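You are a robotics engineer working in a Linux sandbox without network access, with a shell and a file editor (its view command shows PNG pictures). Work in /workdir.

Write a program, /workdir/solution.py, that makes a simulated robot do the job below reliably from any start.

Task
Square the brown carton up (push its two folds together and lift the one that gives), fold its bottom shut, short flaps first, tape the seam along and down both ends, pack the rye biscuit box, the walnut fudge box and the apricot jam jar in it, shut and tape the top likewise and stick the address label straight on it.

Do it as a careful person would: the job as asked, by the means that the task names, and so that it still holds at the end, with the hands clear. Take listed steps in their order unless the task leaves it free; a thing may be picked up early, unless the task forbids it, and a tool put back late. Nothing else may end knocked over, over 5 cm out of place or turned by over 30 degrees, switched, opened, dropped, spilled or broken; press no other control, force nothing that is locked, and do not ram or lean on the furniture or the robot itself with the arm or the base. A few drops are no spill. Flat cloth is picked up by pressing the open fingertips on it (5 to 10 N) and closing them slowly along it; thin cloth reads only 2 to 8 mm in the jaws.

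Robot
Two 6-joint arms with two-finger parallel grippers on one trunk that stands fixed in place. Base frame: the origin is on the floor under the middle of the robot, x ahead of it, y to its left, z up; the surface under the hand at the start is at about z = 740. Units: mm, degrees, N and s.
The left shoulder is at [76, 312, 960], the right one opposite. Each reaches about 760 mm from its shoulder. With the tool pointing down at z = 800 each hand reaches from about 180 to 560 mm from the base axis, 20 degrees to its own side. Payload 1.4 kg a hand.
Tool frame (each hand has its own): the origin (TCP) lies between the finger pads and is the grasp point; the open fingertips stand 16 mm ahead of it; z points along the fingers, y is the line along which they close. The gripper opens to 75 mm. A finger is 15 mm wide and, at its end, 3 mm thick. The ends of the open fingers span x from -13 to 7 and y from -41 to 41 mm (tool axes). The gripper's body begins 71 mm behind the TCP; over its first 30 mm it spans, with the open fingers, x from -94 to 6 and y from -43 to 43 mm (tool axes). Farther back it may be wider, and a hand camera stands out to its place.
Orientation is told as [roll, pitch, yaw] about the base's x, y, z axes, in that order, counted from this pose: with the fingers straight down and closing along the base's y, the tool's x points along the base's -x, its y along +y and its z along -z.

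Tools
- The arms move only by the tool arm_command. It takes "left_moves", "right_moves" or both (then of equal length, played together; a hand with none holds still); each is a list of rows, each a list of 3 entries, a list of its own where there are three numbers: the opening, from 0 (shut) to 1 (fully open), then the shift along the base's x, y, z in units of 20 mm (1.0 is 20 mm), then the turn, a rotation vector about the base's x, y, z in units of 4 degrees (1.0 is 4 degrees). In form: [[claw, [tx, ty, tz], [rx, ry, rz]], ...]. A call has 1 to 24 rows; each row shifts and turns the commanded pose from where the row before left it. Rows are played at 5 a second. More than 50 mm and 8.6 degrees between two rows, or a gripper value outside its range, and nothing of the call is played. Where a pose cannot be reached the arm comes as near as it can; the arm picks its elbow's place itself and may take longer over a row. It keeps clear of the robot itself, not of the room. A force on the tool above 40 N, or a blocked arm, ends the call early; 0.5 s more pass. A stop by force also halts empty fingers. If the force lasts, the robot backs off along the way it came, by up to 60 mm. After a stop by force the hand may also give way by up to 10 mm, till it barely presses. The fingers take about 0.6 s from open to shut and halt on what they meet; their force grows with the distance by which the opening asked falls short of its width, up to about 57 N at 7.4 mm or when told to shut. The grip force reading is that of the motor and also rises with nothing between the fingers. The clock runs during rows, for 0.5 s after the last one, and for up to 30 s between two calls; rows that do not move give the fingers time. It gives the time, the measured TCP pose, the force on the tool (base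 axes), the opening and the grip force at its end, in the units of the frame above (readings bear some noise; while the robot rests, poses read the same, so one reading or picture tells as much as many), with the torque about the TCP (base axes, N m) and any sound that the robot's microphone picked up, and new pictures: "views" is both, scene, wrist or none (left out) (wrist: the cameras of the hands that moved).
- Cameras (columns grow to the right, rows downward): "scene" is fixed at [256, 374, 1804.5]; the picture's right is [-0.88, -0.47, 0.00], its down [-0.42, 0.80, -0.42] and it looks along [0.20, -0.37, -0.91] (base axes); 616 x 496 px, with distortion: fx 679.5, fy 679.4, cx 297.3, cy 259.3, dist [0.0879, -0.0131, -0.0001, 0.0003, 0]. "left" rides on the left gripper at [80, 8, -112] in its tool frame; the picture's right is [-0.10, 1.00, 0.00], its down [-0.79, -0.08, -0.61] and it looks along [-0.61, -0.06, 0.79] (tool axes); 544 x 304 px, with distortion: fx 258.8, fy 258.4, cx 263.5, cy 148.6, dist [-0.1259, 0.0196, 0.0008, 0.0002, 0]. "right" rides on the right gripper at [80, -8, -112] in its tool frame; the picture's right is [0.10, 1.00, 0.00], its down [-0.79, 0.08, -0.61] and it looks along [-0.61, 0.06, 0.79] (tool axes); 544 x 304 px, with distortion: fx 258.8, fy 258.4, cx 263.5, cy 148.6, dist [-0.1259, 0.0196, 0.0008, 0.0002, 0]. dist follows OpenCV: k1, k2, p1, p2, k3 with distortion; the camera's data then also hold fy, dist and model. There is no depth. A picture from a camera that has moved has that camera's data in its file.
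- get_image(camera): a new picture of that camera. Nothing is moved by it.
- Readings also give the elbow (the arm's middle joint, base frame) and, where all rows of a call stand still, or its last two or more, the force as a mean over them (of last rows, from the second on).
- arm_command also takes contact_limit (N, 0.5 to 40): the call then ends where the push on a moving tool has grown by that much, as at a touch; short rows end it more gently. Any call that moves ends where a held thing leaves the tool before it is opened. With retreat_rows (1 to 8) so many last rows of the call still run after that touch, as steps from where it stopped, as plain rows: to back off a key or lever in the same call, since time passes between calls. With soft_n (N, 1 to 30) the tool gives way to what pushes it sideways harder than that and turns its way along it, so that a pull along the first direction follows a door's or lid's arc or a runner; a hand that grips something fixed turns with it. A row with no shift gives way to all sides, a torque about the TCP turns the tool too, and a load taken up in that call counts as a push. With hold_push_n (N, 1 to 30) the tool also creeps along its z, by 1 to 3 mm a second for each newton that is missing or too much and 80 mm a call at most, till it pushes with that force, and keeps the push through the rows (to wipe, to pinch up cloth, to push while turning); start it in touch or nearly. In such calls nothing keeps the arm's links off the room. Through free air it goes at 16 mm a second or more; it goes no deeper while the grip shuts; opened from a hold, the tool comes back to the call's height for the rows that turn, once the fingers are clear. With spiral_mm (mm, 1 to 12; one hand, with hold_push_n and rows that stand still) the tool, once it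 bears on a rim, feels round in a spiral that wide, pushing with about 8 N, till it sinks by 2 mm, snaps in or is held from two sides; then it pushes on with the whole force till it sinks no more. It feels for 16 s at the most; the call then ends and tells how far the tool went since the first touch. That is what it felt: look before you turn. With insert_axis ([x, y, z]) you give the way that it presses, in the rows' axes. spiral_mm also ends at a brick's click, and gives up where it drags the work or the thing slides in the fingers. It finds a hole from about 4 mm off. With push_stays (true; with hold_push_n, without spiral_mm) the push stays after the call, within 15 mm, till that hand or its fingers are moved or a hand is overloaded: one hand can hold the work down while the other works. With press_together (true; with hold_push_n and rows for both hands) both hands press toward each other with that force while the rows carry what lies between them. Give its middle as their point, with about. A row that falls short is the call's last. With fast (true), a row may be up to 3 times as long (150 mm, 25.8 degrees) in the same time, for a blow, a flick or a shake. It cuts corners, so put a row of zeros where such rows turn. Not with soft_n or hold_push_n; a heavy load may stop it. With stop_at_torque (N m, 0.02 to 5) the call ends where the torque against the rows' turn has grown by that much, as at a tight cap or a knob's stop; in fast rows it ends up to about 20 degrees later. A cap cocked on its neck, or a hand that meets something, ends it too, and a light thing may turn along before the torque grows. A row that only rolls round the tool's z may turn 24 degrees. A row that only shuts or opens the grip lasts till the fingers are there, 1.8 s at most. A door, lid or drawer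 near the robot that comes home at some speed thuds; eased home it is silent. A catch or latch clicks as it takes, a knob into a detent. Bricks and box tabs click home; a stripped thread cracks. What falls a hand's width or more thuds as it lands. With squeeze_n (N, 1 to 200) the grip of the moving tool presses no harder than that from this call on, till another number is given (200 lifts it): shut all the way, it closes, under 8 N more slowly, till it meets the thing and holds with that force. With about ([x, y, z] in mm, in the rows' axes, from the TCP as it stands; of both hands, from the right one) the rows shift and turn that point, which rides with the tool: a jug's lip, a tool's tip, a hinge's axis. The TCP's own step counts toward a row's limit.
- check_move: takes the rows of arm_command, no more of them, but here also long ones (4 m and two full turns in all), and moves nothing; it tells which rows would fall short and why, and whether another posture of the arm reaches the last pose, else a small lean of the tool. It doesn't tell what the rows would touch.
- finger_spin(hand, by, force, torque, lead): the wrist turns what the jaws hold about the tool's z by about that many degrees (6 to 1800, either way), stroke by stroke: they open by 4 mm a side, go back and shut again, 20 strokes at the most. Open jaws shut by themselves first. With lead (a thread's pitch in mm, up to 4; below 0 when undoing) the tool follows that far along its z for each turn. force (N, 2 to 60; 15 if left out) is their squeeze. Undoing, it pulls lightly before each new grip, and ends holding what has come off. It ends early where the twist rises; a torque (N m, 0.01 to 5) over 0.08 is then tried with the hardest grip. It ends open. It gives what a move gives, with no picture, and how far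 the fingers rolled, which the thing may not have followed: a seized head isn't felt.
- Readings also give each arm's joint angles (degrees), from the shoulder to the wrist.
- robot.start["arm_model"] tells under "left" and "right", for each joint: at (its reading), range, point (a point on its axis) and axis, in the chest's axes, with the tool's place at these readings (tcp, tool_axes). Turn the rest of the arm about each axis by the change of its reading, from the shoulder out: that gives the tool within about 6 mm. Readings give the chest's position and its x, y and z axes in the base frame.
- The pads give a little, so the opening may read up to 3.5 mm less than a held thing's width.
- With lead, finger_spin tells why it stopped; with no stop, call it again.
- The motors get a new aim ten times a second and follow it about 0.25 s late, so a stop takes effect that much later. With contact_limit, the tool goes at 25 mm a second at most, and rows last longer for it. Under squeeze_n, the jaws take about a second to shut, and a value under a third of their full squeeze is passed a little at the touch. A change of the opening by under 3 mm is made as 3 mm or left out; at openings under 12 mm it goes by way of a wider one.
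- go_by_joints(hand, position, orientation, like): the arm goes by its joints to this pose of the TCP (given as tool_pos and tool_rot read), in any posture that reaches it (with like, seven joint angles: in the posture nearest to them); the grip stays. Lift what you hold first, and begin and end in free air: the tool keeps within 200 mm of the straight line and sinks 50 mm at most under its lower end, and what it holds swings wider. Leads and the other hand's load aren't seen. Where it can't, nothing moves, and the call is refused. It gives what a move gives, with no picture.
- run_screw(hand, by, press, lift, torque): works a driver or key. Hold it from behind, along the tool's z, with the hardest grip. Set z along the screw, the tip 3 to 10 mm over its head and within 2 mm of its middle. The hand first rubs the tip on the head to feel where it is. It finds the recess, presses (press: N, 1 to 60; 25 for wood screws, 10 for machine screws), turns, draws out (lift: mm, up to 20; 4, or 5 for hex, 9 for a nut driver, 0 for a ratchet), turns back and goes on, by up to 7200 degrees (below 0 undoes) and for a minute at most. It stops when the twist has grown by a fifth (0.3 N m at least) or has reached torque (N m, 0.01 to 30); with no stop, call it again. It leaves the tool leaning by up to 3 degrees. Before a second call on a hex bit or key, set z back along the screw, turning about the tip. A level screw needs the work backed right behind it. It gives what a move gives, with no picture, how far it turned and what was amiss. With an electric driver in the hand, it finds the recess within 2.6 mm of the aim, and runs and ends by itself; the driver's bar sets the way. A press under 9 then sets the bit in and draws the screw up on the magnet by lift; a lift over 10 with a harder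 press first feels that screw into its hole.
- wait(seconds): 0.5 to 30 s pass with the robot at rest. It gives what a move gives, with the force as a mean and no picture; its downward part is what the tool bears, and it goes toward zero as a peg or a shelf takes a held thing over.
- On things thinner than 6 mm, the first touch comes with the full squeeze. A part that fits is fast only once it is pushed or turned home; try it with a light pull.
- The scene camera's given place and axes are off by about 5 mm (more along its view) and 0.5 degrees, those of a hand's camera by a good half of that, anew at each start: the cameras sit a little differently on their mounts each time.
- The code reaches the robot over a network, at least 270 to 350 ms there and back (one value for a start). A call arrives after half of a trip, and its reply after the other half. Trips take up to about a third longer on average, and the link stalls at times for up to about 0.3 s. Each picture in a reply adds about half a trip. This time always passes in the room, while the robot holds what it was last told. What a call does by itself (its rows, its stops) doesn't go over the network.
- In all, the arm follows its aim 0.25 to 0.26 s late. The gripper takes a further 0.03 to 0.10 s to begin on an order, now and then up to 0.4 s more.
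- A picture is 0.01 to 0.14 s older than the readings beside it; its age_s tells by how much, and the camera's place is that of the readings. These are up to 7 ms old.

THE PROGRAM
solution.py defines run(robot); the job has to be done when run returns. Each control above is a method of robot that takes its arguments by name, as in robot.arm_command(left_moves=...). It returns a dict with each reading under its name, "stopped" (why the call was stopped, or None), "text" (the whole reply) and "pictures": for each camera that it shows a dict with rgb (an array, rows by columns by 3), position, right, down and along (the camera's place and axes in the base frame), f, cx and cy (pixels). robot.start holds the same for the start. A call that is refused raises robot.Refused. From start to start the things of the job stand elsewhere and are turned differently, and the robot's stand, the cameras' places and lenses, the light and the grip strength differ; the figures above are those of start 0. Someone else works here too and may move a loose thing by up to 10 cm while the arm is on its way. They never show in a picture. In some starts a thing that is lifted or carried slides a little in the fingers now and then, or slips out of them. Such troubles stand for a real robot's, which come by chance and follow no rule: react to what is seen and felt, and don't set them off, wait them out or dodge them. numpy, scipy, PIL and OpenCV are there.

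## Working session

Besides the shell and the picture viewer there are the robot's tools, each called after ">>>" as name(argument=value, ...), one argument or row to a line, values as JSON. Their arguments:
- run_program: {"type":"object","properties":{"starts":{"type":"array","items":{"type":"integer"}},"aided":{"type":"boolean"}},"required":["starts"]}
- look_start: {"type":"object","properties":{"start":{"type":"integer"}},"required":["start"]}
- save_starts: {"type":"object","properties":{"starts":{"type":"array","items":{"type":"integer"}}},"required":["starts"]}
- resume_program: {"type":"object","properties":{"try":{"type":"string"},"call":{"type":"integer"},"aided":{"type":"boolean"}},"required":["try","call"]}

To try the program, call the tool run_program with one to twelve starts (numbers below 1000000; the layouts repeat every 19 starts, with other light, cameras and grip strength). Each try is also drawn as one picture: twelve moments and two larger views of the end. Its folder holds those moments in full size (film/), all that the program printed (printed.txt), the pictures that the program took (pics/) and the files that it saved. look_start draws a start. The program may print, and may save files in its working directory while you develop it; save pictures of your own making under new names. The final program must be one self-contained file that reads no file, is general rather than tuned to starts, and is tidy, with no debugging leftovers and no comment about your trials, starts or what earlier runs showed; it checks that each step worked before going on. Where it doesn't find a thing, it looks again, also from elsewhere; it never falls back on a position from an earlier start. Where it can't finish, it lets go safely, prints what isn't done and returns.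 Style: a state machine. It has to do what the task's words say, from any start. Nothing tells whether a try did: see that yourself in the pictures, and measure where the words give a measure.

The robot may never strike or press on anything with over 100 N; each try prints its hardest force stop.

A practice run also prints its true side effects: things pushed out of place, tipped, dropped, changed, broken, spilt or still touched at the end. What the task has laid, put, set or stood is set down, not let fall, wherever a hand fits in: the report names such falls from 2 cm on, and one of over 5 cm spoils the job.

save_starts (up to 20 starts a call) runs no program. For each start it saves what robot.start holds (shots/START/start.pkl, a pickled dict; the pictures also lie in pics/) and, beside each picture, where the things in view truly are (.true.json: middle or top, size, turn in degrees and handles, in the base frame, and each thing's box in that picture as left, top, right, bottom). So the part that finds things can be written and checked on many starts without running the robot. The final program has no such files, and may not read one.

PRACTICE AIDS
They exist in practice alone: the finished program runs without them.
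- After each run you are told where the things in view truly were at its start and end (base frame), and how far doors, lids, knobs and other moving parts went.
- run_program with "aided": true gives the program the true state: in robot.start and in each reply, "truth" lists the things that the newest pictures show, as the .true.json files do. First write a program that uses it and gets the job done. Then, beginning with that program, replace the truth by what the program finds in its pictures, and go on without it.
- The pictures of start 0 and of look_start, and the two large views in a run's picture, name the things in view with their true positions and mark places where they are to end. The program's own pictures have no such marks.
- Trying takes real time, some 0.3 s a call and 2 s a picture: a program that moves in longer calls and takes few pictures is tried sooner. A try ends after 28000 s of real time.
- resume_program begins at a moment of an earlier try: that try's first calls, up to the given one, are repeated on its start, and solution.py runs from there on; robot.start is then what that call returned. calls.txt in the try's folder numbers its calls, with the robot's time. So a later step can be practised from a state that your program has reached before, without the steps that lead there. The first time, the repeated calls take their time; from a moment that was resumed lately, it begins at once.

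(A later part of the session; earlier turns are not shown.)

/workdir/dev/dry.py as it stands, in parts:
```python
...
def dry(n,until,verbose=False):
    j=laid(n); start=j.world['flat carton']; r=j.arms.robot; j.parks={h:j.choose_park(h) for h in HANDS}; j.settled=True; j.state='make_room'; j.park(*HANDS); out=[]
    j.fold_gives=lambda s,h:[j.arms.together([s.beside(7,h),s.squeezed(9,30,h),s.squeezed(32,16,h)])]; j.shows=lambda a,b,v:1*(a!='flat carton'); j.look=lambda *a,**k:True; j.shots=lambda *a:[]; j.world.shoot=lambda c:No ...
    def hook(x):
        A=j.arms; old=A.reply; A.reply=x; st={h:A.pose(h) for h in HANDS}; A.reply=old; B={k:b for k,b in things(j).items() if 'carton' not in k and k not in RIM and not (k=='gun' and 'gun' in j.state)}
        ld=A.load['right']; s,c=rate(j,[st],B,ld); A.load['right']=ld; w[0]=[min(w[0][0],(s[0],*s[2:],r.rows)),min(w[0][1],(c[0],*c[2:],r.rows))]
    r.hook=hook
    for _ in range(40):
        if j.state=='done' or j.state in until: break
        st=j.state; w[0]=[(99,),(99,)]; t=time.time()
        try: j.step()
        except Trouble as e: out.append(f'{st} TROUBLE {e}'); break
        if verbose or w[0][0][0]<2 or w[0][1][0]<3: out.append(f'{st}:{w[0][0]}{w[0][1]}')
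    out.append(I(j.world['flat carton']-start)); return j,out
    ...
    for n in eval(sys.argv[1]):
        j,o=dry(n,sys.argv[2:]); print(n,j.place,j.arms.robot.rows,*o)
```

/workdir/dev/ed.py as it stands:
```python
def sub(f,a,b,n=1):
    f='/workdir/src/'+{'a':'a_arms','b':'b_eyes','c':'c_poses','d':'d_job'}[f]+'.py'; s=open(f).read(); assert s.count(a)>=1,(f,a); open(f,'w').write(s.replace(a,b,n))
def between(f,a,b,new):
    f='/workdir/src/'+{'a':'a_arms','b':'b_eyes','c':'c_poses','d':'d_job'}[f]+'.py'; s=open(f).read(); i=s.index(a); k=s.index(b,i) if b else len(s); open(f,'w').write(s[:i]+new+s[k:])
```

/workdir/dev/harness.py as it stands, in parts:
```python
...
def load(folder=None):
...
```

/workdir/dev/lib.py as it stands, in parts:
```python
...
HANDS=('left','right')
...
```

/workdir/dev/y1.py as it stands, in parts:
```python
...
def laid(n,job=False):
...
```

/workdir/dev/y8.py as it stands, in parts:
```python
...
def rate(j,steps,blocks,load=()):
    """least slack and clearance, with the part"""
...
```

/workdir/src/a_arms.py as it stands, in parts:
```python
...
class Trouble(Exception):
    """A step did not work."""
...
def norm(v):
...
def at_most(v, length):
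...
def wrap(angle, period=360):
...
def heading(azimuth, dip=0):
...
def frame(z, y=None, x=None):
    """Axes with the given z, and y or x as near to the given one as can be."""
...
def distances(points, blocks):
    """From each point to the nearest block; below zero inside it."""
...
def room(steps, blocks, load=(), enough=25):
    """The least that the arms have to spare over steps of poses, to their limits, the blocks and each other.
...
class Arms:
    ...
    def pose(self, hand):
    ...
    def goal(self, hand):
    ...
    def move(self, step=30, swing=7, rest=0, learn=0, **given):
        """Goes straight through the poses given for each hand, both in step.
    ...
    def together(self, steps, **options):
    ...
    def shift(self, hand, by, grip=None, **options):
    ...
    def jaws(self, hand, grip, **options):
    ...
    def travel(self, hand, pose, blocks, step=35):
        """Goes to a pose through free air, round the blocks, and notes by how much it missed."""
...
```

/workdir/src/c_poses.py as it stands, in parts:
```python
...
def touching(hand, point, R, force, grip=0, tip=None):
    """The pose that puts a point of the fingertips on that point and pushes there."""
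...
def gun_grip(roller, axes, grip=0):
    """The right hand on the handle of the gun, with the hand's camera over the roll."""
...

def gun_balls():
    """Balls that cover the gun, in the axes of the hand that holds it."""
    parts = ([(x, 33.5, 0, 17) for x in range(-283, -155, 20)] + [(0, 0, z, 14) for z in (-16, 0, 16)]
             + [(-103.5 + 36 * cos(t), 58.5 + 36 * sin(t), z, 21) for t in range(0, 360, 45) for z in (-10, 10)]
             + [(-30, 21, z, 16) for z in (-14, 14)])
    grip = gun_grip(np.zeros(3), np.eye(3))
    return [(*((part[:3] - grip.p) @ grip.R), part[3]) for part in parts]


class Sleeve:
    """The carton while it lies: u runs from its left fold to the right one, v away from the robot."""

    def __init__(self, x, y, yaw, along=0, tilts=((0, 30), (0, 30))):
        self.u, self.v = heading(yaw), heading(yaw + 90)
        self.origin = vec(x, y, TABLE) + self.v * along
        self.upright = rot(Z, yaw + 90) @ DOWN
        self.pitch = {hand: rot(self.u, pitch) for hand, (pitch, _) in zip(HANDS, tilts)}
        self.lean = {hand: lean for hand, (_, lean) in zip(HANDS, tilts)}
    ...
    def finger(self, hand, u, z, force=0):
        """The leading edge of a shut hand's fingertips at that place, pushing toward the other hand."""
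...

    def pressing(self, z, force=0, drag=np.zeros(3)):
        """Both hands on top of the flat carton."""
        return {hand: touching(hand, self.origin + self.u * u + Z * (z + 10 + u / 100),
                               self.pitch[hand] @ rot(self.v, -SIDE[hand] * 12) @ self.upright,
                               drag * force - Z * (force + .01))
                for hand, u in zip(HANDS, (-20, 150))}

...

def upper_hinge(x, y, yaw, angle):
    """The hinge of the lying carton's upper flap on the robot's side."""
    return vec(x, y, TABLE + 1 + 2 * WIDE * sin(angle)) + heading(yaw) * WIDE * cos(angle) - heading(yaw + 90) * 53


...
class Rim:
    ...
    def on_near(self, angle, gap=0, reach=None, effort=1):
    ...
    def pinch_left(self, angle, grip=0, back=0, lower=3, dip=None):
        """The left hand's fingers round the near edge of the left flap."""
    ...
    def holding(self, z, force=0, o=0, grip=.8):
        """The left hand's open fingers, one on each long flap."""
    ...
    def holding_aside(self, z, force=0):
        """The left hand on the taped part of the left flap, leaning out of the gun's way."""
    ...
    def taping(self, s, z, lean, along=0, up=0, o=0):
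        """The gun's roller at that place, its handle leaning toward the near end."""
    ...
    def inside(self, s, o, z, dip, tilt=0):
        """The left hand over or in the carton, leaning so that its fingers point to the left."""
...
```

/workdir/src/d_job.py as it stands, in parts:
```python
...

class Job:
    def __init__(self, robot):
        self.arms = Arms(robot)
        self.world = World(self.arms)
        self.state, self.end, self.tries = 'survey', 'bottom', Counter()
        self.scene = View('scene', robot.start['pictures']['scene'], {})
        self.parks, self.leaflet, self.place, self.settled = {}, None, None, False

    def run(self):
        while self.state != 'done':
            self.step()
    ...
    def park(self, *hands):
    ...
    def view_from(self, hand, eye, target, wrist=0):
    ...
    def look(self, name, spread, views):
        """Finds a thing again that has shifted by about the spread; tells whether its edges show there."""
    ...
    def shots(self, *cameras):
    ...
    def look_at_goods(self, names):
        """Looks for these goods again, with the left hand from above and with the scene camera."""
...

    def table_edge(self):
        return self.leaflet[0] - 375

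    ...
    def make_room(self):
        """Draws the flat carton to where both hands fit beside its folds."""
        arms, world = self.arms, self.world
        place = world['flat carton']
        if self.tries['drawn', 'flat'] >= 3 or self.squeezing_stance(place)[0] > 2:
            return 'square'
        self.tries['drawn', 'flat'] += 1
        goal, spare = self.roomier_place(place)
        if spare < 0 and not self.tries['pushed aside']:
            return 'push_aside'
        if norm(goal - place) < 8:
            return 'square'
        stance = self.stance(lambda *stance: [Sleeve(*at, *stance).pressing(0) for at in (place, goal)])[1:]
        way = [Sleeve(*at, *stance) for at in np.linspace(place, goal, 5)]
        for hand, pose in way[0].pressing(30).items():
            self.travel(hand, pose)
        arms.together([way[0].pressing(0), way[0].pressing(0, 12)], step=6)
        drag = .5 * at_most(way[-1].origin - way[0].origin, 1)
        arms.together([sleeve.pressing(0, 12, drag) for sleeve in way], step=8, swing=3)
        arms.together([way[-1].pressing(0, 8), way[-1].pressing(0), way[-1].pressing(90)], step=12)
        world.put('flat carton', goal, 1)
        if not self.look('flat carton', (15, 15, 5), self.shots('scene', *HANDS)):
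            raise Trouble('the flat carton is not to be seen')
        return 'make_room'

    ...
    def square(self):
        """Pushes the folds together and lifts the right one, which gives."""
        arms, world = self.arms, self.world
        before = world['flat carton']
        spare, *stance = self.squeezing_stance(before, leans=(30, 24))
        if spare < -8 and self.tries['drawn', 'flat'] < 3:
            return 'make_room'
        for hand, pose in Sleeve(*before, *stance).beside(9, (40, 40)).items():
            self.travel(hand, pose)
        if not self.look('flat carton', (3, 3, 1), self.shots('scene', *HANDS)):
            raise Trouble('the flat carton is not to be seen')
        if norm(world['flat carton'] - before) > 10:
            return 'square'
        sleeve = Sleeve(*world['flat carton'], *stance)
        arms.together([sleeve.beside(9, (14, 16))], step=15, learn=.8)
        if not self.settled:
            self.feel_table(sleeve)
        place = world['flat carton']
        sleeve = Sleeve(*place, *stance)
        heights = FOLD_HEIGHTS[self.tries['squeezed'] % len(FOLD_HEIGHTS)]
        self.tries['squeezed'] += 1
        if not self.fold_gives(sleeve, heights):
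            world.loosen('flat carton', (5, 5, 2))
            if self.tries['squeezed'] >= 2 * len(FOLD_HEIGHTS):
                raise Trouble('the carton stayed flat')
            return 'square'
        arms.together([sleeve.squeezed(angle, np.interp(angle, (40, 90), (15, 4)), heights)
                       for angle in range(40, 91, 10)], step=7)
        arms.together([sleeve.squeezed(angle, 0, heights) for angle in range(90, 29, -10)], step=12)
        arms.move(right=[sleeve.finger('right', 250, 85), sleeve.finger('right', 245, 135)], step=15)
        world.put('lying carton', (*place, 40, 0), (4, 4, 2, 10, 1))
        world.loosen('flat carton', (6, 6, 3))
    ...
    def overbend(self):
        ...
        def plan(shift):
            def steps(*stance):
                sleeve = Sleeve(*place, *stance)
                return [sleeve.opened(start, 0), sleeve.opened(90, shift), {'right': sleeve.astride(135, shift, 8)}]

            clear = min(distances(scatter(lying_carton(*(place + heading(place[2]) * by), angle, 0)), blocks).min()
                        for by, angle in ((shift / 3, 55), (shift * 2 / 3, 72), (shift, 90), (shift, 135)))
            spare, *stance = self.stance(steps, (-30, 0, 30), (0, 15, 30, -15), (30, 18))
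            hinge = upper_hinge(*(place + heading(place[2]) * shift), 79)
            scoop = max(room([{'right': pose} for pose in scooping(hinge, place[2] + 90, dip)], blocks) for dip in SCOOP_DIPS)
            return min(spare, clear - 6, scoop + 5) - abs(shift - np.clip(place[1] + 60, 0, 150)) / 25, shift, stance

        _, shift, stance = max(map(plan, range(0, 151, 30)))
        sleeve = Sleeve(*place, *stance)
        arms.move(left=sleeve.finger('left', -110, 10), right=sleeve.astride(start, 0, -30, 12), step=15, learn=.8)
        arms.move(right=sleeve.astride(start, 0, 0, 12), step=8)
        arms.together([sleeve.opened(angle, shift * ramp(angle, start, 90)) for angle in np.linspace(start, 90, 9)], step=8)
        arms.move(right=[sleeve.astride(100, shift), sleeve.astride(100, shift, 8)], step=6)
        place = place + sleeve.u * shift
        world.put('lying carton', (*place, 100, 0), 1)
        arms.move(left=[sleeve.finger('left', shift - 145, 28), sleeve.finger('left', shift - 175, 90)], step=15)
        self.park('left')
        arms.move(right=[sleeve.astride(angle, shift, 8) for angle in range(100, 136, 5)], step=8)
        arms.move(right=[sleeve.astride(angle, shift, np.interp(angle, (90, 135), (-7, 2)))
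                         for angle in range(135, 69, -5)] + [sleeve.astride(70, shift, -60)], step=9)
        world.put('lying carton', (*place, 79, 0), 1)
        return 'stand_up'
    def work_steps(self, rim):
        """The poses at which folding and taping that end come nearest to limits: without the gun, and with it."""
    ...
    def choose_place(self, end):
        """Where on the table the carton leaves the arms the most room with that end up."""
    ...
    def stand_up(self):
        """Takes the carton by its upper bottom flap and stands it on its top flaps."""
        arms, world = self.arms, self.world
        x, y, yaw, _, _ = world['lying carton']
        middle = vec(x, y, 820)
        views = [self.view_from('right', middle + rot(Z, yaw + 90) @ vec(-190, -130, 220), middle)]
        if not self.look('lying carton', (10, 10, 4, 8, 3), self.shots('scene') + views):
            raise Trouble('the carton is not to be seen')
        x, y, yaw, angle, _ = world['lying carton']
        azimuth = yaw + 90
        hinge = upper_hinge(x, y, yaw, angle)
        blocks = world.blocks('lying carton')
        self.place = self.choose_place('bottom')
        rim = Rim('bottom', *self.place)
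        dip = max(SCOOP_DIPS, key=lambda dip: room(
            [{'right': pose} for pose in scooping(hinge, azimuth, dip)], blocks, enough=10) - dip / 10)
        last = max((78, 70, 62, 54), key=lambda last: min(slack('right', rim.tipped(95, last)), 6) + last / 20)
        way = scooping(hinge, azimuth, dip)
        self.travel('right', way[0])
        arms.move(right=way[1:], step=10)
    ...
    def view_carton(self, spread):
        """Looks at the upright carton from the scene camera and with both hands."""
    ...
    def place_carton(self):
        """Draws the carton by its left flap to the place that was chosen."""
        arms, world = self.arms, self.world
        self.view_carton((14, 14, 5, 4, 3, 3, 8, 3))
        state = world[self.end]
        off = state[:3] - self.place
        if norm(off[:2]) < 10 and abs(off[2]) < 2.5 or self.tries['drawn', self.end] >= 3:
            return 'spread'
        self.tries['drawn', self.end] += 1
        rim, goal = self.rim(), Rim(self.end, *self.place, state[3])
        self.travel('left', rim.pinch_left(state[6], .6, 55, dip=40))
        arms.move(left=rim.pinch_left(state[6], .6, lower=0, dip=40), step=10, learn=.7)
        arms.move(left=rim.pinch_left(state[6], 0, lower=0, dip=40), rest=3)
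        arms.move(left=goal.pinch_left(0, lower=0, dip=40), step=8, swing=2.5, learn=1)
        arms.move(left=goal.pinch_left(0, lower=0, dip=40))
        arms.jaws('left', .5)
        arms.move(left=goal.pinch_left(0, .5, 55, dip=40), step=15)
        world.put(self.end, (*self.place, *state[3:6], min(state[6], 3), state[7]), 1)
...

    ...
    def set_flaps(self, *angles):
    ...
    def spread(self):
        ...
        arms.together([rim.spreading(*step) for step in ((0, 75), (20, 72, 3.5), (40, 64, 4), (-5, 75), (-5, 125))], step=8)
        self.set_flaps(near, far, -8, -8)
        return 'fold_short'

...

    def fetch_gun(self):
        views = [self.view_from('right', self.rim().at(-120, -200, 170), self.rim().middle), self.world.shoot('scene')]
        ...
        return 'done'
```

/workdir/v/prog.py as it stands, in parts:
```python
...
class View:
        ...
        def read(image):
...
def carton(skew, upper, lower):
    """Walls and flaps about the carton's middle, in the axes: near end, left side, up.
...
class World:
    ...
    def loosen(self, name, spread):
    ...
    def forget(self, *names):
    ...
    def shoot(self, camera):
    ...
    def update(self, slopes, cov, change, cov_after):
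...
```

```bash
cd /workdir/dev; cat > /tmp/e1.py <<'EOF'
from ed import *
between('c','    def pressing(self','def upper_hinge','''    def on_top(self, hand):
        u = -20 if hand == 'left' else 150
        return self.origin + self.u * u + Z * (10 + u / 100)

    def pressing(self, z, forces=None):
        """Both hands on top of the flat carton."""
        return {hand: touching(hand, self.on_top(hand) + Z * z,
                               self.pitch[hand] @ rot(self.v, -SIDE[hand] * 12) @ self.upright,
                               forces[hand] if forces else -.01 * Z) for hand in HANDS}

    def astride(self, angle, shift, press=0, out=0):
        """The right hand's fingers on both sides of the raised fold."""
        R = rot(self.v, 24) @ self.pitch['right'] @ self.upright
        u = shift + out + 103 + 150 * cos(angle) - min(12 * cos(angle) / sin(angle), 5)
        tip = vec(np.interp(R[2, 0], (-.1, .1), (7, -13)), -22, 16)
        return Pose(self.origin + self.u * u + Z * (150 * sin(angle) - 11 - press) - R @ tip, R, 44 / OPENING)

    def opened(self, angle, shift):
        return {'left': self.finger('left', shift - 102, np.interp(angle, (40, 90), (7, 18)), 2),
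                'right': self.astride(angle, shift, np.interp(angle, (40, 80), (8, 0)))}


''')
between('d','        arms.together([way[0].pressing(0), way[0].pressing(0, 12)]',"        world.put('flat carton', goal, 1)",'''        shifts = {hand: way[-1].on_top(hand) - way[0].on_top(hand) for hand in HANDS}
        press = {hand: -Z * (5 + 9 * norm(shifts[hand]) / max(map(norm, shifts.values()))) for hand in HANDS}
        drag = {hand: press[hand] + .5 * norm(press[hand]) * at_most(shifts[hand] / 10, 1) for hand in HANDS}
        arms.together([way[0].pressing(0), way[0].pressing(0, press)], step=6)
        arms.together([sleeve.pressing(0, drag) for sleeve in way], step=8, swing=3, learn=1)
        arms.trim = {hand: trim * (1, 1, 0) for hand, trim in arms.trim.items()}
        arms.together([way[-1].pressing(0, drag)], step=8)
        arms.trim = {hand: np.zeros(3) for hand in HANDS}
        arms.together([way[-1].pressing(0, press), way[-1].pressing(0), way[-1].pressing(90)], step=12)
''')
sub('d',"if self.tries['drawn', 'flat'] >= 3 or","if self.tries['drawn', 'flat'] >= 6 or")
sub('d',"""        if spare < -8 and self.tries['drawn', 'flat'] < 3:
            return 'make_room'
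""","""        if spare < -4 and self.tries['drawn', 'flat'] < 6:
            return 'make_room'
        if spare < -12:
            raise Trouble('there is no room beside the folds')
""")
sub('d',"""            if self.tries['squeezed'] >= 2""","""            self.look_at_flat((14, 14, 5))
            if self.tries['squeezed'] >= 2""")
sub('d',"""            world.loosen('flat carton', (5, 5, 2))
""","")
sub('d',"""        if not self.look('flat carton', (15, 15, 5), self.shots('scene', *HANDS)):
            raise Trouble('the flat carton is not to be seen')
""","""        self.look_at_flat((15, 15, 5))
""")
sub('d',"""        if not self.look('flat carton', (3, 3, 1), self.shots('scene', *HANDS)):
            raise Trouble('the flat carton is not to be seen')
""","""        self.look_at_flat((3, 3, 1))
""")
sub('d',"""    def table_edge(self):""","""    def look_at_flat(self, spread):
        if not self.look('flat carton', spread, self.shots('scene', *HANDS)):
            raise Trouble('the flat carton is not to be seen')

    def table_edge(self):""")
sub('d',"""for by, angle in ((shift / 3, 55), (shift * 2 / 3, 72), (shift, 90), (shift, 135)))""","""for by, angle in ((shift / 2, 80), (shift, 79), (shift, 135)))""")
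between('d',"        arms.move(left=sleeve.finger('left', -110, 10)","        place = place + sleeve.u * shift","""        out = min(25, 152 - 150 * cos(start))
        arms.move(left=sleeve.finger('left', -110, 10), right=sleeve.astride(start, 0, -35, out), step=15, learn=.8)
        arms.move(right=sleeve.astride(start, 0, 10, out), step=8)
        arms.together([sleeve.opened(angle, 0) for angle in np.linspace(start, 90, 9)], step=8)
        arms.move(right=sleeve.astride(90, 0, 9), step=5)
        if arms.pose('right').p[2] - arms.goal('right').p[2] < 3:
            arms.move(right=[sleeve.astride(angle, 0) for angle in np.linspace(90, start, 6)] + [sleeve.astride(start, 0, -60)], step=12)
            raise Trouble('the fold slipped from the fingers')
        arms.together([sleeve.opened(90, 0), sleeve.opened(90, shift)], step=10)
        arms.move(right=[sleeve.astride(100, shift), sleeve.astride(100, shift, 8)], step=6)
""")
sub('d',"(10, 10, 4, 8, 3), self.shots('scene') + views):","(12, 12, 5, 12, 3), self.shots('scene') + views):")
sub('d',"""        x, y, yaw, angle, _ = world['lying carton']
        azimuth""","""        x, y, yaw, angle, _ = world['lying carton']
        if angle < 66:
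            raise Trouble('the walls sank back')
        azimuth""")
EOF
python /tmp/e1.py; grep -n "g.e@\|^\[" ../runs/081_start7/printed.txt | head -5; head -c 2500 ../runs/081_start7/printed.txt; grep -n "def pickpose" -A4 *.py | cut -c1-250; grep -n "def inpose" -A3 *.py | cut -c1-250; grep -n "class Gun" -A22 gun.py | cut -c1-260
```

```text
4:[-8.4 21.8 12.3] [-1.9 -1.7 -1.3]
20:[-0.1 -0.1  0.3]
21:[33]  |l (454,77,871) e(-1,1,2) F(0,0,0) g0 |r (471,-8,1047) e(-8,-5,14) F(2,0,2) g22
22:[34]  |l (455,80,862) e(-6,-12,20) F(0,2,16) g0 |r (471,-8,1047) e(-8,-5,14) F(2,0,4) g22
47:[68]  |l (487,121,904) e(0,-1,2) F(-3,1,-1) g0 |r (424,-527,792) e(9,0,26) F(-1,-1,1) g22
state restored
8 learn (-130,-22,-55) al -2 (2,0,1) F (-1,0,-2) (4,1,22) box (-3,-152,0)
10 learn (-141,1,-47) al 1 (0,0,0) F (2,-3,-4) (3,1,21) box (-3,-152,0)
[-8.4 21.8 12.3] [-1.9 -1.7 -1.3]
12 (-116, -50, 0, 0, 0) (-119,-1,-54) al 0 (1,0,0) F (-3,2,-6) (3,2,20) box (-3,-152,0)
  [13] note ['heard: rip']
14 (-116, -50, 0, 7, 0) (-120,1,-54) al 1 (1,0,0) F (-4,-2,-4) (3,2,22) box (-3,-152,0)
  [15] note ['heard: snap, rip']
16 (-116, -25, 0, 6, 2) (-119,4,-26) al 1 (0,0,1) F (-5,1,-6) (4,2,21) box (-3,-152,0)
  [17] note ['heard: rip']
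18 (-116, 0, 0, 5, 2) (-116,6,4) al 0 (-1,0,1) F (-5,2,-2) (3,2,22) box (-3,-152,0)
20 (-112, 25, 0, 2, 1) (-98,1,22) al -2 (0,0,1) F (-1,1,-6) (3,2,21) box (-3,-152,0)
22 (-95, 28, 0, 2, 0) (-82,0,23) al -2 (0,0,1) F (-1,0,-4) (3,3,22) box (-3,-152,0)
  [23] note ['heard: rip']
24 (-85, 15, 0, 2, -6) (-74,0,14) al -2 (0,0,1) F (-1,-1,5) (3,2,21) box (-3,-152,0)
  [25] note ['heard: rip']
26 (-50, 14, 0, 2, -8) (-43,3,14) al -1 (1,0,1) F (-3,2,4) (3,3,21) box (-3,-152,0)
  [27] note ['heard: rip']
28 (-15, 14, 0, 2, -8) (-8,3,14) al -1 (0,0,1) F (-2,1,4) (3,4,21) box (-3,-152,0)
[-0.1 -0.1  0.3]
[33]  |l (454,77,871) e(-1,1,2) F(0,0,0) g0 |r (471,-8,1047) e(-8,-5,14) F(2,0,2) g22
[34]  |l (455,80,862) e(-6,-12,20) F(0,2,16) g0 |r (471,-8,1047) e(-8,-5,14) F(2,0,4) g22
35 hold2 (-6,1,13) al -2 (0,0,1) F (-1,2,4) (1,2,16) box (-2,-153,0)
  [36] note ['heard: rip']
37 (20, 14, 15, 1, -7) (15,4,13) al 16 (0,0,0) F (-2,1,4) (0,2,15) box (-2,-153,0)
  [38] note ['heard: rip, rip']
39 (55, 14, 35, 1, -7) (46,-3,13) al 36 (1,0,-2) F (-1,-2,2) (1,3,16) box (-2,-153,0)
  [40] note ['the left upper arm leant on something, up to 10 N', 'heard: rip']
41 (85, 14, 55, 1, -6) (59,-7,14) al 55 (-2,0,-6) F (-7,-6,3) (0,0,14) box (-2,-153,0)
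  [42] note ['the left upper arm leant on something, up to 10 N', 'heard: rip']
43 (104, 14, 65, 0, -3) (77,5,13) al 66 (-2,0,-1) F (-7,-5,0) (0,0,15) box (-2,-153,0)
  [44] note ['the left upper arm leant on something, up to 8 N', 'heard: rip']
45 (135, -5, 70) (111,12,5) al 74 (-1,0,2) F (-5,-1,-1) (0,2,15) box (-2,-153,0)
  [46] note ['the left upper arm leant on something, up to 16 N', 'heard: rip']
47 (135, -30, 70) (118,15,-27) al 72 (-1,0,3) F (-1,-1,-3) (-2,3,17) box (-4,-153,0)
49 (116, -35, 70, -4, 0) (113,23,-35) al 71 (-2,0,5) F (8,1,-6) (-1,2,15) box (-4,-153,0)
  [50] note ["right hand out of reach, approached as far as the arm can: row 4 (row 4: the arm would meet the robot's body; short col.py:108:def pickpose(c,t,pitch,back,z):
col.py-109-    """left hand pointing along azimuth t, on a thing at c, 'back' mm past its middle"""
col.py-110-    return V(c[0],c[1],z)+az(t)*back,frame(dirn(t,pitch),y=az(t+90))
col.py:104:def inpose(C,a,s,o,z,pitch,tilt=0):
col.py-105-    """left hand over/in the carton: along the seam, tilted sideways (+: fingers point to +d)"""
col.py-106-    d=rot(Z,-90)@a; R=frame(-a*np.cos(np.radians(pitch))-Z*np.sin(np.radians(pitch)),y=d)
col.py-107-    return V(C[0],C[1],z)+a*s+d*o,rot(a,-tilt*np.sign(np.cross(a,Z)@d))@RTraceback (most recent call last):
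  File "/tmp/e1.py", line 1, in <module>
    from ed import *
ModuleNotFoundError: No module named 'ed'
```

```bash
cd /workdir/dev; PYTHONPATH=. python /tmp/e1.py; cat > /tmp/e2.py <<'EOF'
from ed import *
between('c','def gun_balls','class Sleeve','''GUN_BALLS = np.array([(x, 33.5, 0, 17) for x in range(-283, -155, 20)] + [(0, 0, z, 14) for z in (-16, 0, 16)]
                     + [(-103.5 + 36 * cos(t), 58.5 + 36 * sin(t), z, 21) for t in range(0, 360, 45) for z in (-10, 10)]
                     + [(-30, 21, z, 16) for z in (-14, 14)])


def gun_balls():
    """Balls that cover the gun, in the axes of the hand that holds it."""
    grip = gun_grip(np.zeros(3), np.eye(3))
    return [(*((part[:3] - grip.p) @ grip.R), part[3]) for part in GUN_BALLS]


def lying_gun(place, lift=0):
    """The roller and the axes of the gun while it lies at that place."""
    axes = rot(Z, place[2])
    return vec(*place[:2], TABLE + 29 + lift) + axes @ ROLLER, axes


def gun_pinch(place, pitch, lift=0, grip=0):
    """The right hand on the handle the other way round, as it can reach it where the gun first lies."""
    roller, axes = lying_gun(place, lift)
    return Pose(roller + axes @ vec(-225, 33.5, -1), axes @ rot(Y, -pitch) @ DOWN, grip)


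def gun_turning(start, end):
    """The places through which the gun goes as it turns about its roll."""
    def roll(yaw):
        return rot(Z, yaw) @ vec(38, 8, 0)

    return [place - roll(place[2]) for place in np.linspace(start + roll(start[2]), end + roll(end[2]), 7)]


def goods_grip(name, place, azimuth, lift=0, grip=1):
    """The left hand on one of the goods, pointing along that azimuth."""
    past, height, dip = (-5, 32, 54) if name == JAR else (GOODS[name][0] / 2 - 15, 28, 80)
    return Pose(vec(*place[:2], TABLE + height + lift) + heading(azimuth) * past,
                frame(heading(azimuth, dip), y=heading(azimuth + 90)), grip)


''')
sub('d','''

class Job:''','''# The left hand's way into the carton for each of the goods: along the seam, across it, height, dip and lean.
WAYS_IN = {name: [(s, across * part, z, dip, lean * part) for s, z, dip, part in (
    (-5, 985, 72, 0), (-5, 950, 78, 0), (-8, 900, 80, .3), (-12, 860, 80, .6), (-16, 820, 80, 1), (-16, 780, 80, 1))]
    for name, across, lean in ((RYE, 34, 12), (FUDGE, -30, -12))}
WAYS_IN[JAR] = [(-40, 0, 975, 60), (-42, 0, 930, 60), (-60, 0, 905, 60), (-62, 0, 860, 59), (-62, 0, 820, 55), (-62, 0, 779, 54)]


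class Job:''')
sub('d',"""        self.parks, self.leaflet, self.place, self.settled = {}, None, None, False
""","""        self.parks, self.leaflet, self.place, self.settled = {}, None, None, False
        self.gun_home, self.gun_rest, self.packed = None, None, []
""")
sub('d',"""or self.tries['drawn', self.end] >= 3:
            return 'spread'""","""or self.tries['drawn', self.end] >= 3:
            return 'turn_gun' if self.gun_home is None else 'spread'""")
sub('d',"""        self.set_flaps(near, far, -8, -8)
        return 'fold_short'""","""        self.set_flaps(near, far, -8, -8)
        return 'pack' if self.end == 'top' else 'fold_short'""")
between('d','    def fetch_gun(self):',None,'''    # ------------------------------------------------------------ taping

    def look_at_gun(self):
        middle = vec(*self.world['gun'][:2], TABLE + 30)
        for eye in ((-30, 20, 290), (-110, -60, 260), (40, 90, 280)):
            if self.look('gun', (12, 12, 8), [self.view_from('right', middle + eye, middle), self.world.shoot('scene')]):
                return self.world['gun']
        raise Trouble('the tape gun is not to be seen')

    def gun_room(self, places):
        """The room that the gun and the hand that turns it have at these places, and the hand's best pitch."""
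        blocks = self.world.blocks('gun')
        middles = np.array([roller + GUN_BALLS[:, :3] @ axes.T for roller, axes in map(lying_gun, places)])
        clear = (distances(middles, blocks + [PLATFORM]) - GUN_BALLS[:, 3]).min(1)
        spare, pitch = max((room([{'right': gun_pinch(place, pitch, lift, .7)} for place in places[::3] for lift in (0, 70)],
                                 blocks, enough=12) - abs(pitch) / 10, pitch) for pitch in (0, 15, 30, -15))
        return min(spare, clear[1:].min() + 4), pitch

    def choose_rest(self, home):
        """Where the gun is to lie between its uses, turned so that the hand can take it as taping needs."""
        blocks = self.world.blocks('gun')

        def merit(place):
            held = [{'right': gun_grip(*lying_gun(place, lift), .7)} for lift in (0, 120)]
            spare = min(room(held, blocks, enough=12), place[0] - self.table_edge() - 30)
            if spare > -5:
                spare = min(spare, self.gun_room(gun_turning(home, place))[0])
            return spare - norm((place - home) / (25, 25, 25))

        best = max((home * (1, 1, 0) + step for step in product((-60, -20, 30), (-70, -20, 20), (45, 65, 85))), key=merit)
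        return max([best] + [best + sign * step for step in np.diag((20., 20, 10)) for sign in (1, -1)], key=merit)

    def grip_gun(self, pose_at):
        """Comes down on the handle and takes it with the hardest grip."""
        arms = self.arms
        self.travel('right', pose_at(75))
        arms.move(right=pose_at(40), step=15, learn=.8)
        if arms.move(right=pose_at(0), step=5, contact_limit=14):
            raise Trouble('the fingers came down on the tape gun')
        arms.move(right=pose_at(0), learn=.8)
        arms.move(right=[pose_at(0)._replace(grip=grip) for grip in (.5, .3, 0, 0, 0)], squeeze_n=200)
        if not 15 < arms.gap('right') < 30:
            raise Trouble('the handle of the tape gun is not in the fingers')

    def lay_gun(self, place):
        """Turns the gun on the table into that place."""
        arms, start = self.arms, self.look_at_gun()
        way = gun_turning(start, place)
        pitch = self.gun_room(way)[1]
        self.grip_gun(lambda lift: gun_pinch(start, pitch, lift, .7))
        arms.move(right=[gun_pinch(at, pitch, 18) for at in way], step=10, swing=5, learn=.5)
        arms.move(right=gun_pinch(place, pitch, 2), step=5)
        arms.jaws('right', .7)
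        self.world.put('gun', place, 1)
        arms.move(right=gun_pinch(place, pitch, 80, .7), step=15)

    def turn_gun(self):
        if self.gun_home is None:
            self.gun_home = self.look_at_gun()
            self.gun_rest = self.choose_rest(self.gun_home)
        self.lay_gun(self.gun_rest)
        return 'spread'

    def fetch_gun(self):
        arms = self.arms
        self.gun_rest = place = self.look_at_gun()
        self.grip_gun(lambda lift: gun_grip(*lying_gun(place, lift), .7))
        self.world.forget('gun')
        arms.load['right'] = gun_balls()
        arms.move(right=gun_grip(*lying_gun(place, 150)), step=15)
        return 'tape'

    def tape(self):
        """Runs the tape up the far wall, along the seam and down the near wall, and cuts it there."""
        arms, rim = self.arms, self.rim()

        def along(steps, **options):
            arms.move(right=[rim.taping(*step) for step in steps], **options)

        self.travel('right', rim.taping(-160, -20, 12))
        along([(-140, -50, 12)], step=12, learn=.9)
        along([(-124, -50, 12)], step=6, learn=.7)
        arms.heard = ''
        along(TAPE_START[:1], step=4, rest=2)
        along(TAPE_START[1:2], step=3)
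        along(TAPE_START[2:], step=8)
        if 'rip' not in arms.heard:
            raise Trouble('the tape did not unroll')
        arms.trim['left'] = np.zeros(3)
        arms.move(left=[rim.holding(30), Pose(rim.holding(80).p + rim.way(35, 30, 0)), rim.holding_aside(45)], step=15, learn=.8)
        arms.move(left=[rim.holding_aside(8), rim.holding_aside(3, 14)], step=6)
        along(TAPE_END, step=8, swing=5)
        arms.heard = ''
        along(TAPE_CUT, step=6, swing=4)
        along([(170, -50, 30), (170, 60, 20)], step=15)
        arms.shift('left', rim.way(0, 40, 70), step=15)
        if 'snap' not in arms.heard:
            raise Trouble('the tape was not cut')
        return 'put_gun_down'

    def put_gun_down(self):
        arms, place = self.arms, self.gun_rest
        self.park('left')
        self.travel('right', gun_grip(*lying_gun(place, 110)))
        arms.move(right=gun_grip(*lying_gun(place, 25)), step=15, learn=.8)
        arms.move(right=gun_grip(*lying_gun(place, -2)), step=5, rest=1)
        arms.trim['right'] = np.zeros(3)
        arms.move(right=gun_grip(*lying_gun(place)))
        arms.jaws('right', .7)
        arms.load['right'] = ()
        self.world.put('gun', place, 1)
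        arms.move(right=gun_grip(*lying_gun(place, 90), .7), step=15)
        return 'check_seam'

    def check_seam(self):
        self.view_carton((8, 8, 3, 3, 1, 1, 8, 8))
        if min(self.world[self.end][6:]) < 78:
            raise Trouble('the flaps sprang open again')
        return 'turn_over' if self.end == 'bottom' else 'take_label'

    # ------------------------------------------------------------ turning over and packing

    def swing_over(self, start, end, height):
        """Lifts the carton between two fingertips off its middle, so that it swings a quarter turn, and sets it down.

        start and end are each a rim, the fingertips' place along its seam and their height.
        """
        arms, (rim, s, z), (goal, end_s, end_z) = self.arms, start, end
        arms.together([rim.between(s, z, 22)], step=15, learn=.9)
        arms.together([rim.between(s, z), rim.between(s, z, 0, 18)], step=5, rest=1)
        arms.together([rim.between(s, height, 0, 18, .45)], step=6, rest=2)
        arms.together([goal.between(end_s + 30, height, 0, 18, .45)], step=10)
        arms.together([goal.between(end_s, end_z, 0, 18)], step=6)
        arms.together([goal.between(end_s, end_z), goal.between(end_s, end_z, 25)], step=8)

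    def turn_over(self):
        arms, world, rim = self.arms, self.world, self.rim()
        self.place = self.choose_place('top')
        goal = Rim('top', *self.place)
        for hand, pose in rim.between(45, 940, 40).items():
            self.travel(hand, pose)
        self.swing_over((rim, 45, 860), (goal, -29, 886), 945)
        self.swing_over((goal, 8, 843), (goal, 0, 838), 900)
        arms.together([goal.between(0, 960, 40)], step=20)
        world.forget('bottom')
        self.end = 'top'
        world.put('top', (*self.place, -rim.skew, 0, 0, 0, 0), 1)
        return 'place_carton'

    def pack(self):
        """Puts the next of the goods into the carton."""
        arms, world = self.arms, self.world
        if len(self.packed) == len(GOODS):
            return 'fold_short'
        name = list(GOODS)[len(self.packed)]
        self.park('right')
        self.look_at_goods([name])
        place, blocks = world[name], world.blocks(name)
        azimuth = max(range(-90, 91, 15) if name == JAR else wrap(place[2] + vec(0, 180)), key=lambda azimuth: room(
            [{'left': goods_grip(name, place, azimuth, lift)} for lift in (0, 80)], blocks, enough=15) - abs(azimuth + 10) / 30)
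        self.travel('left', goods_grip(name, place, azimuth, 80))
        if not self.look(name, (4, 4, 3), self.shots('left', 'scene')) or norm((world[name] - place)[:2]) > 15:
            raise Trouble(f'the {name} is not where it was')
        azimuth += (world[name][2] - place[2]) * (name != JAR)
        place = world[name]
        arms.move(left=goods_grip(name, place, azimuth, 45), step=15, learn=.8)
        if arms.move(left=goods_grip(name, place, azimuth), step=5, contact_limit=10):
            raise Trouble(f'the fingers came down on the {name}')
        arms.jaws('left', 0, squeeze_n=30)
        arms.move(left=goods_grip(name, place, azimuth, 90, 0), step=15)
        if abs(arms.gap('left') - GOODS[name][1] + 2) > 7:
            raise Trouble(f'the {name} is not in the fingers')
        hand = goods_grip(name, place, azimuth)
        arms.load['left'] = [(*((vec(*place[:2], TABLE + 20) + heading(azimuth) * along - hand.p) @ hand.R), 34)
                             for along in ((0,) if name == JAR else (-35, 0, 35))]
        world.forget(name)
        way = [self.rim().inside(*step) for step in WAYS_IN[name]]
        self.travel('left', way[0], step=25)
        arms.move(left=way[:-1], step=12, learn=.7)
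        arms.move(left=way[-1], step=6)
        arms.jaws('left', (arms.gap('left') + 10) / OPENING)
        arms.load['left'] = ()
        arms.move(left=way[::-1], step=15)
        self.packed.append(name)
        return 'pack'

    def take_label(self):
        return 'done'
''')
EOF
PYTHONPATH=. python /tmp/e2.py; cat y1.py | cut -c1-250 | head -30; grep -n "def laid" -A10 *.py | cut -c1-250 | head -14
```

```text
import sys; sys.path.insert(0,'/workdir/dev')
from harness import *; from fake import Fake
import cv2
P=load(); globals().update({k:v for k,v in P.__dict__.items() if not k.startswith('__')})
N={'flat carton':'brown carton','gun':'red tape gun','feeder':'label feeder',RYE:RYE,FUDGE:FUDGE,JAR:JAR}
def views(n,run='088'):
    V,T=pickle.load(open(f'/workdir/runs/{run}_start{n}/views.pkl','rb'))
    return [View(c,p,{h:Pose(*x) for h,x in r.items()}) for c,p,r in V],T
def err(W,T,k):
    if k not in W.things: return 'none'
    if N[k] not in T: return W[k]
    e=W[k]-vec(*T[N[k]]['centre'][:2],T[N[k]]['yaw']); e[2]=wrap(e[2],180)*(k!=JAR); return e
if __name__=='__main__':
    rows=[]
    for n in (1,7,14,15,17):
        Vs,T=views(n); v=Vs[0]; W=World(Arms(Fake(n))); W.aim(v); print(n,v.white,v.eye)
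        ims=[v.rgb]+[np.repeat((v.like(s)*255).astype(np.uint8)[...,None],3,2) for s in ('card','yellow','jar','white')]
        rows.append(np.hstack([cv2.resize(i,(370,298),interpolation=cv2.INTER_AREA) for i in ims]))
    cv2.imwrite('/workdir/v/a.png',np.vstack(rows)[...,::-1])
def draw(W,v,names,at=None,w=60,size=300):
    W.aim(v); B=[b for k in names for b in MODELS[k](*W[k])]; v.hidden+=W.blocks(*names); own,pl,n,outer=v.outline(B)
    uv=v.project(points_on(B,own,pl)) if len(own) else np.zeros((0,2)); c=v.project(np.mean([b.mid for b in B],0) if at is None else at); k=size/2/w
    im=cv2.warpAffine(v.rgb,np.array([[k,0,size/2-k*c[0]],[0,k,size/2-k*c[1]]]),(size,size),flags=cv2.INTER_CUBIC)
    for p in uv: cv2.circle(im,tuple(int(x) for x in np.rint((p-c)*k+size/2)),1,(0,255,0),-1)
    return im
def save(ims,cols=4):
    ims=ims+[ims[0]*0]*(-len(ims)%cols); cv2.imwrite('/workdir/v/a.png',np.vstack([np.hstack(ims[i:i+cols]) for i in range(0,len(ims),cols)])[...,::-1])
def laid(n,job=False):
    D=pickle.load(open('/workdir/dev/lay.pkl','rb'))[n]; j=Job(Fake(n)); W=j.world
    for k in N: W.put(k,D[k],(1,1,1))
y1.py:28:def laid(n,job=False):
y1.py-29-    D=pickle.load(open('/workdir/dev/lay.pkl','rb'))[n]; j=Job(Fake(n)); W=j.world
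y1.py-30-    for k in N: W.put(k,D[k],(1,1,1))
y1.py-31-    W.fixed=standing(LEAFLET)(*D['leaflet']); j.leaflet=D['leaflet']; return j
```

```bash
cd /workdir/dev; python - <<'EOF'
s=open('dry.py').read()
s=s.replace("j.arms.gap=lambda h:max(r.r[h+'_finger_gap'],2.5); w=[None]","""w=[None]; r.r['text']='heard rip snap'
    j.arms.gap=lambda h:max(r.r[h+'_finger_gap'],22 if 'gun' in j.state and h=='right' else 52 if j.state=='pack' and h=='left' else 2.5)
    pose=j.arms.pose; j.arms.pose=lambda h:pose(h)._replace(p=pose(h).p+Z*3.5*(j.state=='overbend'))""")
s=s.replace("for _ in range(40)","for _ in range(60)").replace("and not (k=='gun' and 'gun' in j.state)}","and not (k=='gun' and 'gun' in j.state) and not (j.state=='pack' and k==list(GOODS)[min(len(j.packed),2)])}")
s=s.replace("ld=A.load['right']; s,c=rate(j,[st],B,ld); A.load['right']=ld;","ld=dict(A.load); A.load['left']=(); s,c=rate(j,[st],B,ld['right']); A.load.update(ld);")
s=s.replace("print(n,j.place,j.arms.robot.rows,*o)","print(n,j.place,j.gun_home,j.gun_rest,j.arms.robot.rows,*o,flush=True)")
open('dry.py','w').write(s)
EOF
(timeout 550 python dry.py "(4,7,9)" > /tmp/d1.txt 2>&1 &) ; timeout 550 python dry.py "(0,14,1)" 2>&1 | cut -c1-1500; sleep 5; cut -c1-1500 /tmp/d1.txt
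```

```text
0 [450.  20. 150.] [ 463. -523.    8.] [ 443. -543.   35.] 2424 overbend:(8, 'r', 4, 230)(2, 'l', 'fing', 'rye bi', 114) fold_short:(3, 'r', 4, 600)(-1, 'l', 'fing', 'arm', 606) fold_long:(19, 'r', 4, 649)(-2, 'l', 'fing', 'arm', 642) put_gun_down:(16, 'l', 4, 1080)(-4, 'r', 'gun', 'table', 1126) pack:(1, 'l', 4, 1501)(42, 'l', 'fing', 'table', 1463) pack:(1, 'l', 4, 1618)(41, 'l', 'fing', 'table', 1581) fold_short:(11, 'l', 3, 1806)(2, 'l', 'fing', 'arm', 1862) tape:(7, 'r', 4, 2280)(-15, 'r', 'body', 'body', 2280) put_gun_down:(16, 'l', 4, 2333)(-4, 'r', 'gun', 'table', 2377) (0,0,0)
14 [425.  -2. 147.] [ 331. -429.    0.] [ 311. -449.   35.] 2565 push_aside:(16, 'r', 4, 37)(-28, 'l', 'tip', 'rye bi', 70) fold_short:(4, 'l', 4, 654)(-1, 'l', 'fing', 'arm', 725) fold_long:(21, 'l', 4, 788)(-1, 'l', 'fing', 'arm', 761) put_gun_down:(17, 'l', 4, 1201)(-4, 'r', 'gun', 'table', 1249) turn_over:(6, 'l', 4, 1306)(-10, 'r', 'cam', 'feeder', 1450) pack:(4, 'l', 4, 1739)(-12, 'l', 'fing', 'body', 1695) fold_short:(4, 'l', 3, 1936)(-15, 'l', 'cam', 'body', 1939) fold_long:(12, 'r', 3, 2045)(-8, 'l', 'wrist', 'body', 2052) tape:(7, 'r', 4, 2401)(-17, 'r', 'body', 'body', 2401) put_gun_down:(17, 'l', 4, 2463)(-4, 'r', 'gun', 'table', 2508) (-10,30,-5)
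1 [425.  -2. 147.] [ 320. -387.   -2.] [ 300. -407.   35.] 2532 push_aside:(10, 'l', 4, 87)(-7, 'l', 'fing', 'aprico', 62) stand_up:(9, 'r', 4, 383)(-7, 'r', 'tip', 'body', 388) turn_gun:(3, 'l', 4, 488)(-2, 'r', 'cam', 'body', 516) fold_short:(3, 'l', 4, 638)(-2, 'l', 'fing', 'arm', 708) fold_long:(21, 'r', 3, 764)(-1, 'l', 'fing', 'arm', 744) put_gun_down:(16, 'l', 4, 1175)(-4, 'r', 'gun', 'table', 1220) turn_over:(5, 'l', 4, 1270)(-13, 'r', 'cam', 'feeder', 1415) pack:(4, 'l', 4, 1715)(-10, 'l', 'cam', 'body', 1672) fold_short:(4, 'l', 3, 1914)(-15, 'l', 'cam', 'body', 1918) fold_long:(12, 'r', 3, 2025)(-8, 'l', 'wrist', 'body', 2032) tape:(7, 'r', 4, 2381)(-17, 'r', 'body', 'body', 2381) put_gun_down:(16, 'l', 4, 2435)(-4, 'r', 'gun', 'table', 2482) (12,99,19)
4 [456.  50. 150.] [ 397. -347.   11.] [ 397. -367.   45.] 2509 fold_short:(2, 'r', 4, 659)(-1, 'l', 'fing', 'arm', 665) fold_long:(13, 'r', 4, 708)(-2, 'l', 'fing', 'arm', 704) put_gun_down:(11, 'r', 6, 1170)(-4, 'r', 'gun', 'table', 1182) turn_over:(6, 'r', 4, 1232)(-10, 'r', 'cam', 'feeder', 1380) fold_short:(5, 'l', 4, 1880)(2, 'l', 'fing', 'arm', 1953) tape:(12, 'r', 4, 2367)(-13, 'r', 'body', 'body', 2367) put_gun_down:(11, 'r', 6, 2450)(-4, 'r', 'gun', 'table', 2462) (16,0,-24)
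7 [468.  20. 150.] [ 386. -455.    0.] [ 366. -475.   35.] 2444 fold_short:(1, 'r', 4, 599)(-1, 'l', 'fing', 'arm', 604) fold_long:(18, 'r', 4, 647)(-1, 'l', 'fing', 'arm', 640) put_gun_down:(16, 'l', 4, 1078)(-4, 'r', 'gun', 'table', 1123) pack:(0, 'l', 4, 1509)(30, 'l', 'fing', 'walnut', 1467) pack:(1, 'l', 4, 1626)(42, 'l', 'fing', 'table', 1586) fold_short:(9, 'r', 4, 1874)(2, 'l', 'fing', 'arm', 1879) tape:(7, 'r', 4, 2298)(-3, 'r', 'body', 'body', 2298) put_gun_down:(16, 'l', 4, 2351)(-4, 'r', 'gun', 'table', 2396) (0,0,0)
9 [450.  27. 150.] [ 462. -320.    9.] [ 442. -340.   55.] 2482 overbend:(1, 'r', 4, 208)(21, 'l', 'body', 'rye bi', 173) fold_short:(6, 'r', 4, 569)(-1, 'l', 'fing', 'arm', 657) fold_long:(20, 'r', 4, 700)(-1, 'l', 'fing', 'arm', 693) put_gun_down:(14, 'r', 6, 1158)(-4, 'r', 'gun', 'table', 1170) fold_short:(10, 'l', 3, 1873)(2, 'l', 'fing', 'arm', 1926) tape:(8, 'r', 4, 2339)(-15, 'r', 'body', 'body', 2339) put_gun_down:(14, 'r', 6, 2423)(-4, 'r', 'gun', 'table', 2435) (-33,5,-9)
```

```bash
cd /workdir/dev; cat > /tmp/t1.py <<'EOF'
from y8 import *
j=laid(14)
def sets(rim):
    f,t=j.work_steps(rim)
    return dict(fold=f,tape=t,leave=[{'right':rim.taping(*s)} for s in ((150,-50,30),(150,10,25),(150,60,20))],turn=[rim.between(8,843,25),rim.between(-29,886,25),rim.between(0,838,0,18),rim.between(30,945,0,18)],
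      pack=[{'left':rim.inside(*s)._replace(grip=.8)} for w in WAYS_IN.values() for s in (w[0],w[-1])],short=[{'left':rim.on_near(0,30)},{'left':rim.on_near(0)},{'left':rim.pinch_left(-8,.6,55)}])
for pl in ((425,0,147),(425,60,147),(450,30,150),(450,70,150),(475,50,150),(475,90,150),(450,60,140),(450,60,160),(500,70,150)):
    rim=Rim('top',*pl); print(pl)
    for k,st in sets(rim).items(): print('   ',k,*rate(j,st,{},gun_balls() if k in('tape','leave') else ()),end='')
    print()
EOF
PYTHONPATH=. python /tmp/t1.py | tr -d "'" | sed 's/, /,/g'
```

```text
Traceback (most recent call last):
  File "/tmp/t1.py", line 1, in <module>
    from y8 import *
  File "/workdir/dev/y8.py", line 1, in <module>
    from y1 import *
  File "/workdir/dev/y1.py", line 3, in <module>
    import cv2
ModuleNotFoundError: No module named 'cv2'
```

```bash
cd /workdir/dev; cp /tmp/t1.py t1.py; python t1.py | tr -d "'" | sed 's/, /,/g'
```

```text
(425,0,147)
    fold (10,1,l,3) (-6,1,l,cam,body)    tape (11,4,r,4) (-2,4,r,body,body)    leave (31,0,r,4) (42,0,r,upper,body)    turn (22,3,l,5) (42,0,l,upper,body)    pack (8,0,l,4) (42,0,l,upper,body)    short (9,0,l,3) (-10,0,l,cam,body)
(425,60,147)
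    fold (0,4,l,4) (-6,1,l,cam,body)    tape (20,4,r,4) (-20,2,l,upper,arm)    leave (35,0,r,4) (42,0,r,upper,body)    turn (20,2,l,5) (42,0,l,upper,body)    pack (20,0,l,4) (42,0,l,upper,body)    short (2,0,l,3) (-10,0,l,cam,body)
(450,30,150)
    fold (10,1,l,3) (7,4,l,wrist,body)    tape (12,4,r,4) (1,4,r,body,body)    leave (32,0,r,4) (42,0,r,upper,body)    turn (22,2,l,5) (42,0,l,upper,body)    pack (8,0,l,4) (42,0,l,upper,body)    short (9,0,l,3) (4,0,l,cam,body)
(450,70,150)
    fold (3,4,l,4) (4,4,l,wrist,body)    tape (18,4,r,4) (-12,2,l,upper,arm)    leave (35,0,r,4) (42,0,r,upper,body)    turn (20,3,l,5) (42,0,l,upper,body)    pack (17,0,l,4) (42,0,l,upper,body)    short (4,0,l,3) (4,0,l,cam,body)
(475,50,150)
    fold (6,2,r,4) (13,4,l,wrist,body)    tape (15,4,r,4) (5,2,l,upper,arm)    leave (33,0,r,4) (42,0,r,upper,body)    turn (21,2,l,5) (42,0,l,upper,body)    pack (2,0,l,4) (42,0,l,upper,body)    short (10,0,l,3) (29,0,l,cam,body)
(475,90,150)
    fold (0,2,r,4) (9,4,l,wrist,body)    tape (21,4,r,4) (-21,2,l,upper,arm)    leave (37,0,r,4) (42,0,r,upper,body)    turn (20,2,l,5) (42,0,l,upper,body)    pack (12,0,l,4) (42,0,l,upper,body)    short (6,0,l,3) (29,0,l,cam,body)
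(450,60,140)
    fold (-5,4,l,4) (3,4,l,wrist,body)    tape (28,4,r,4) (-32,2,l,upper,arm)    leave (40,0,r,4) (42,0,r,upper,body)    turn (9,1,l,4) (42,0,l,upper,body)    pack (15,0,l,4) (42,0,l,upper,body)    short (6,0,l,3) (32,0,l,cam,body)
(450,60,160)
    fold (3,2,r,4) (-11,1,l,cam,body)    tape (6,4,r,4) (4,4,r,body,body)    leave (30,0,r,4) (42,0,r,upper,body)    turn (24,3,l,5) (42,0,l,upper,body)    pack (15,0,l,4) (42,0,l,upper,body)    short (9,0,l,3) (-15,0,l,cam,body)
(500,70,150)
    fold (0,2,r,4) (19,2,l,fing,arm)    tape (18,4,r,4) (-11,2,l,upper,arm)    leave (36,0,r,4) (42,0,r,upper,body)    turn (12,1,l,5) (42,0,l,upper,body)    pack (-4,0,l,4) (42,0,l,upper,body)    short (12,0,l,3) (42,0,l,upper,body)
```

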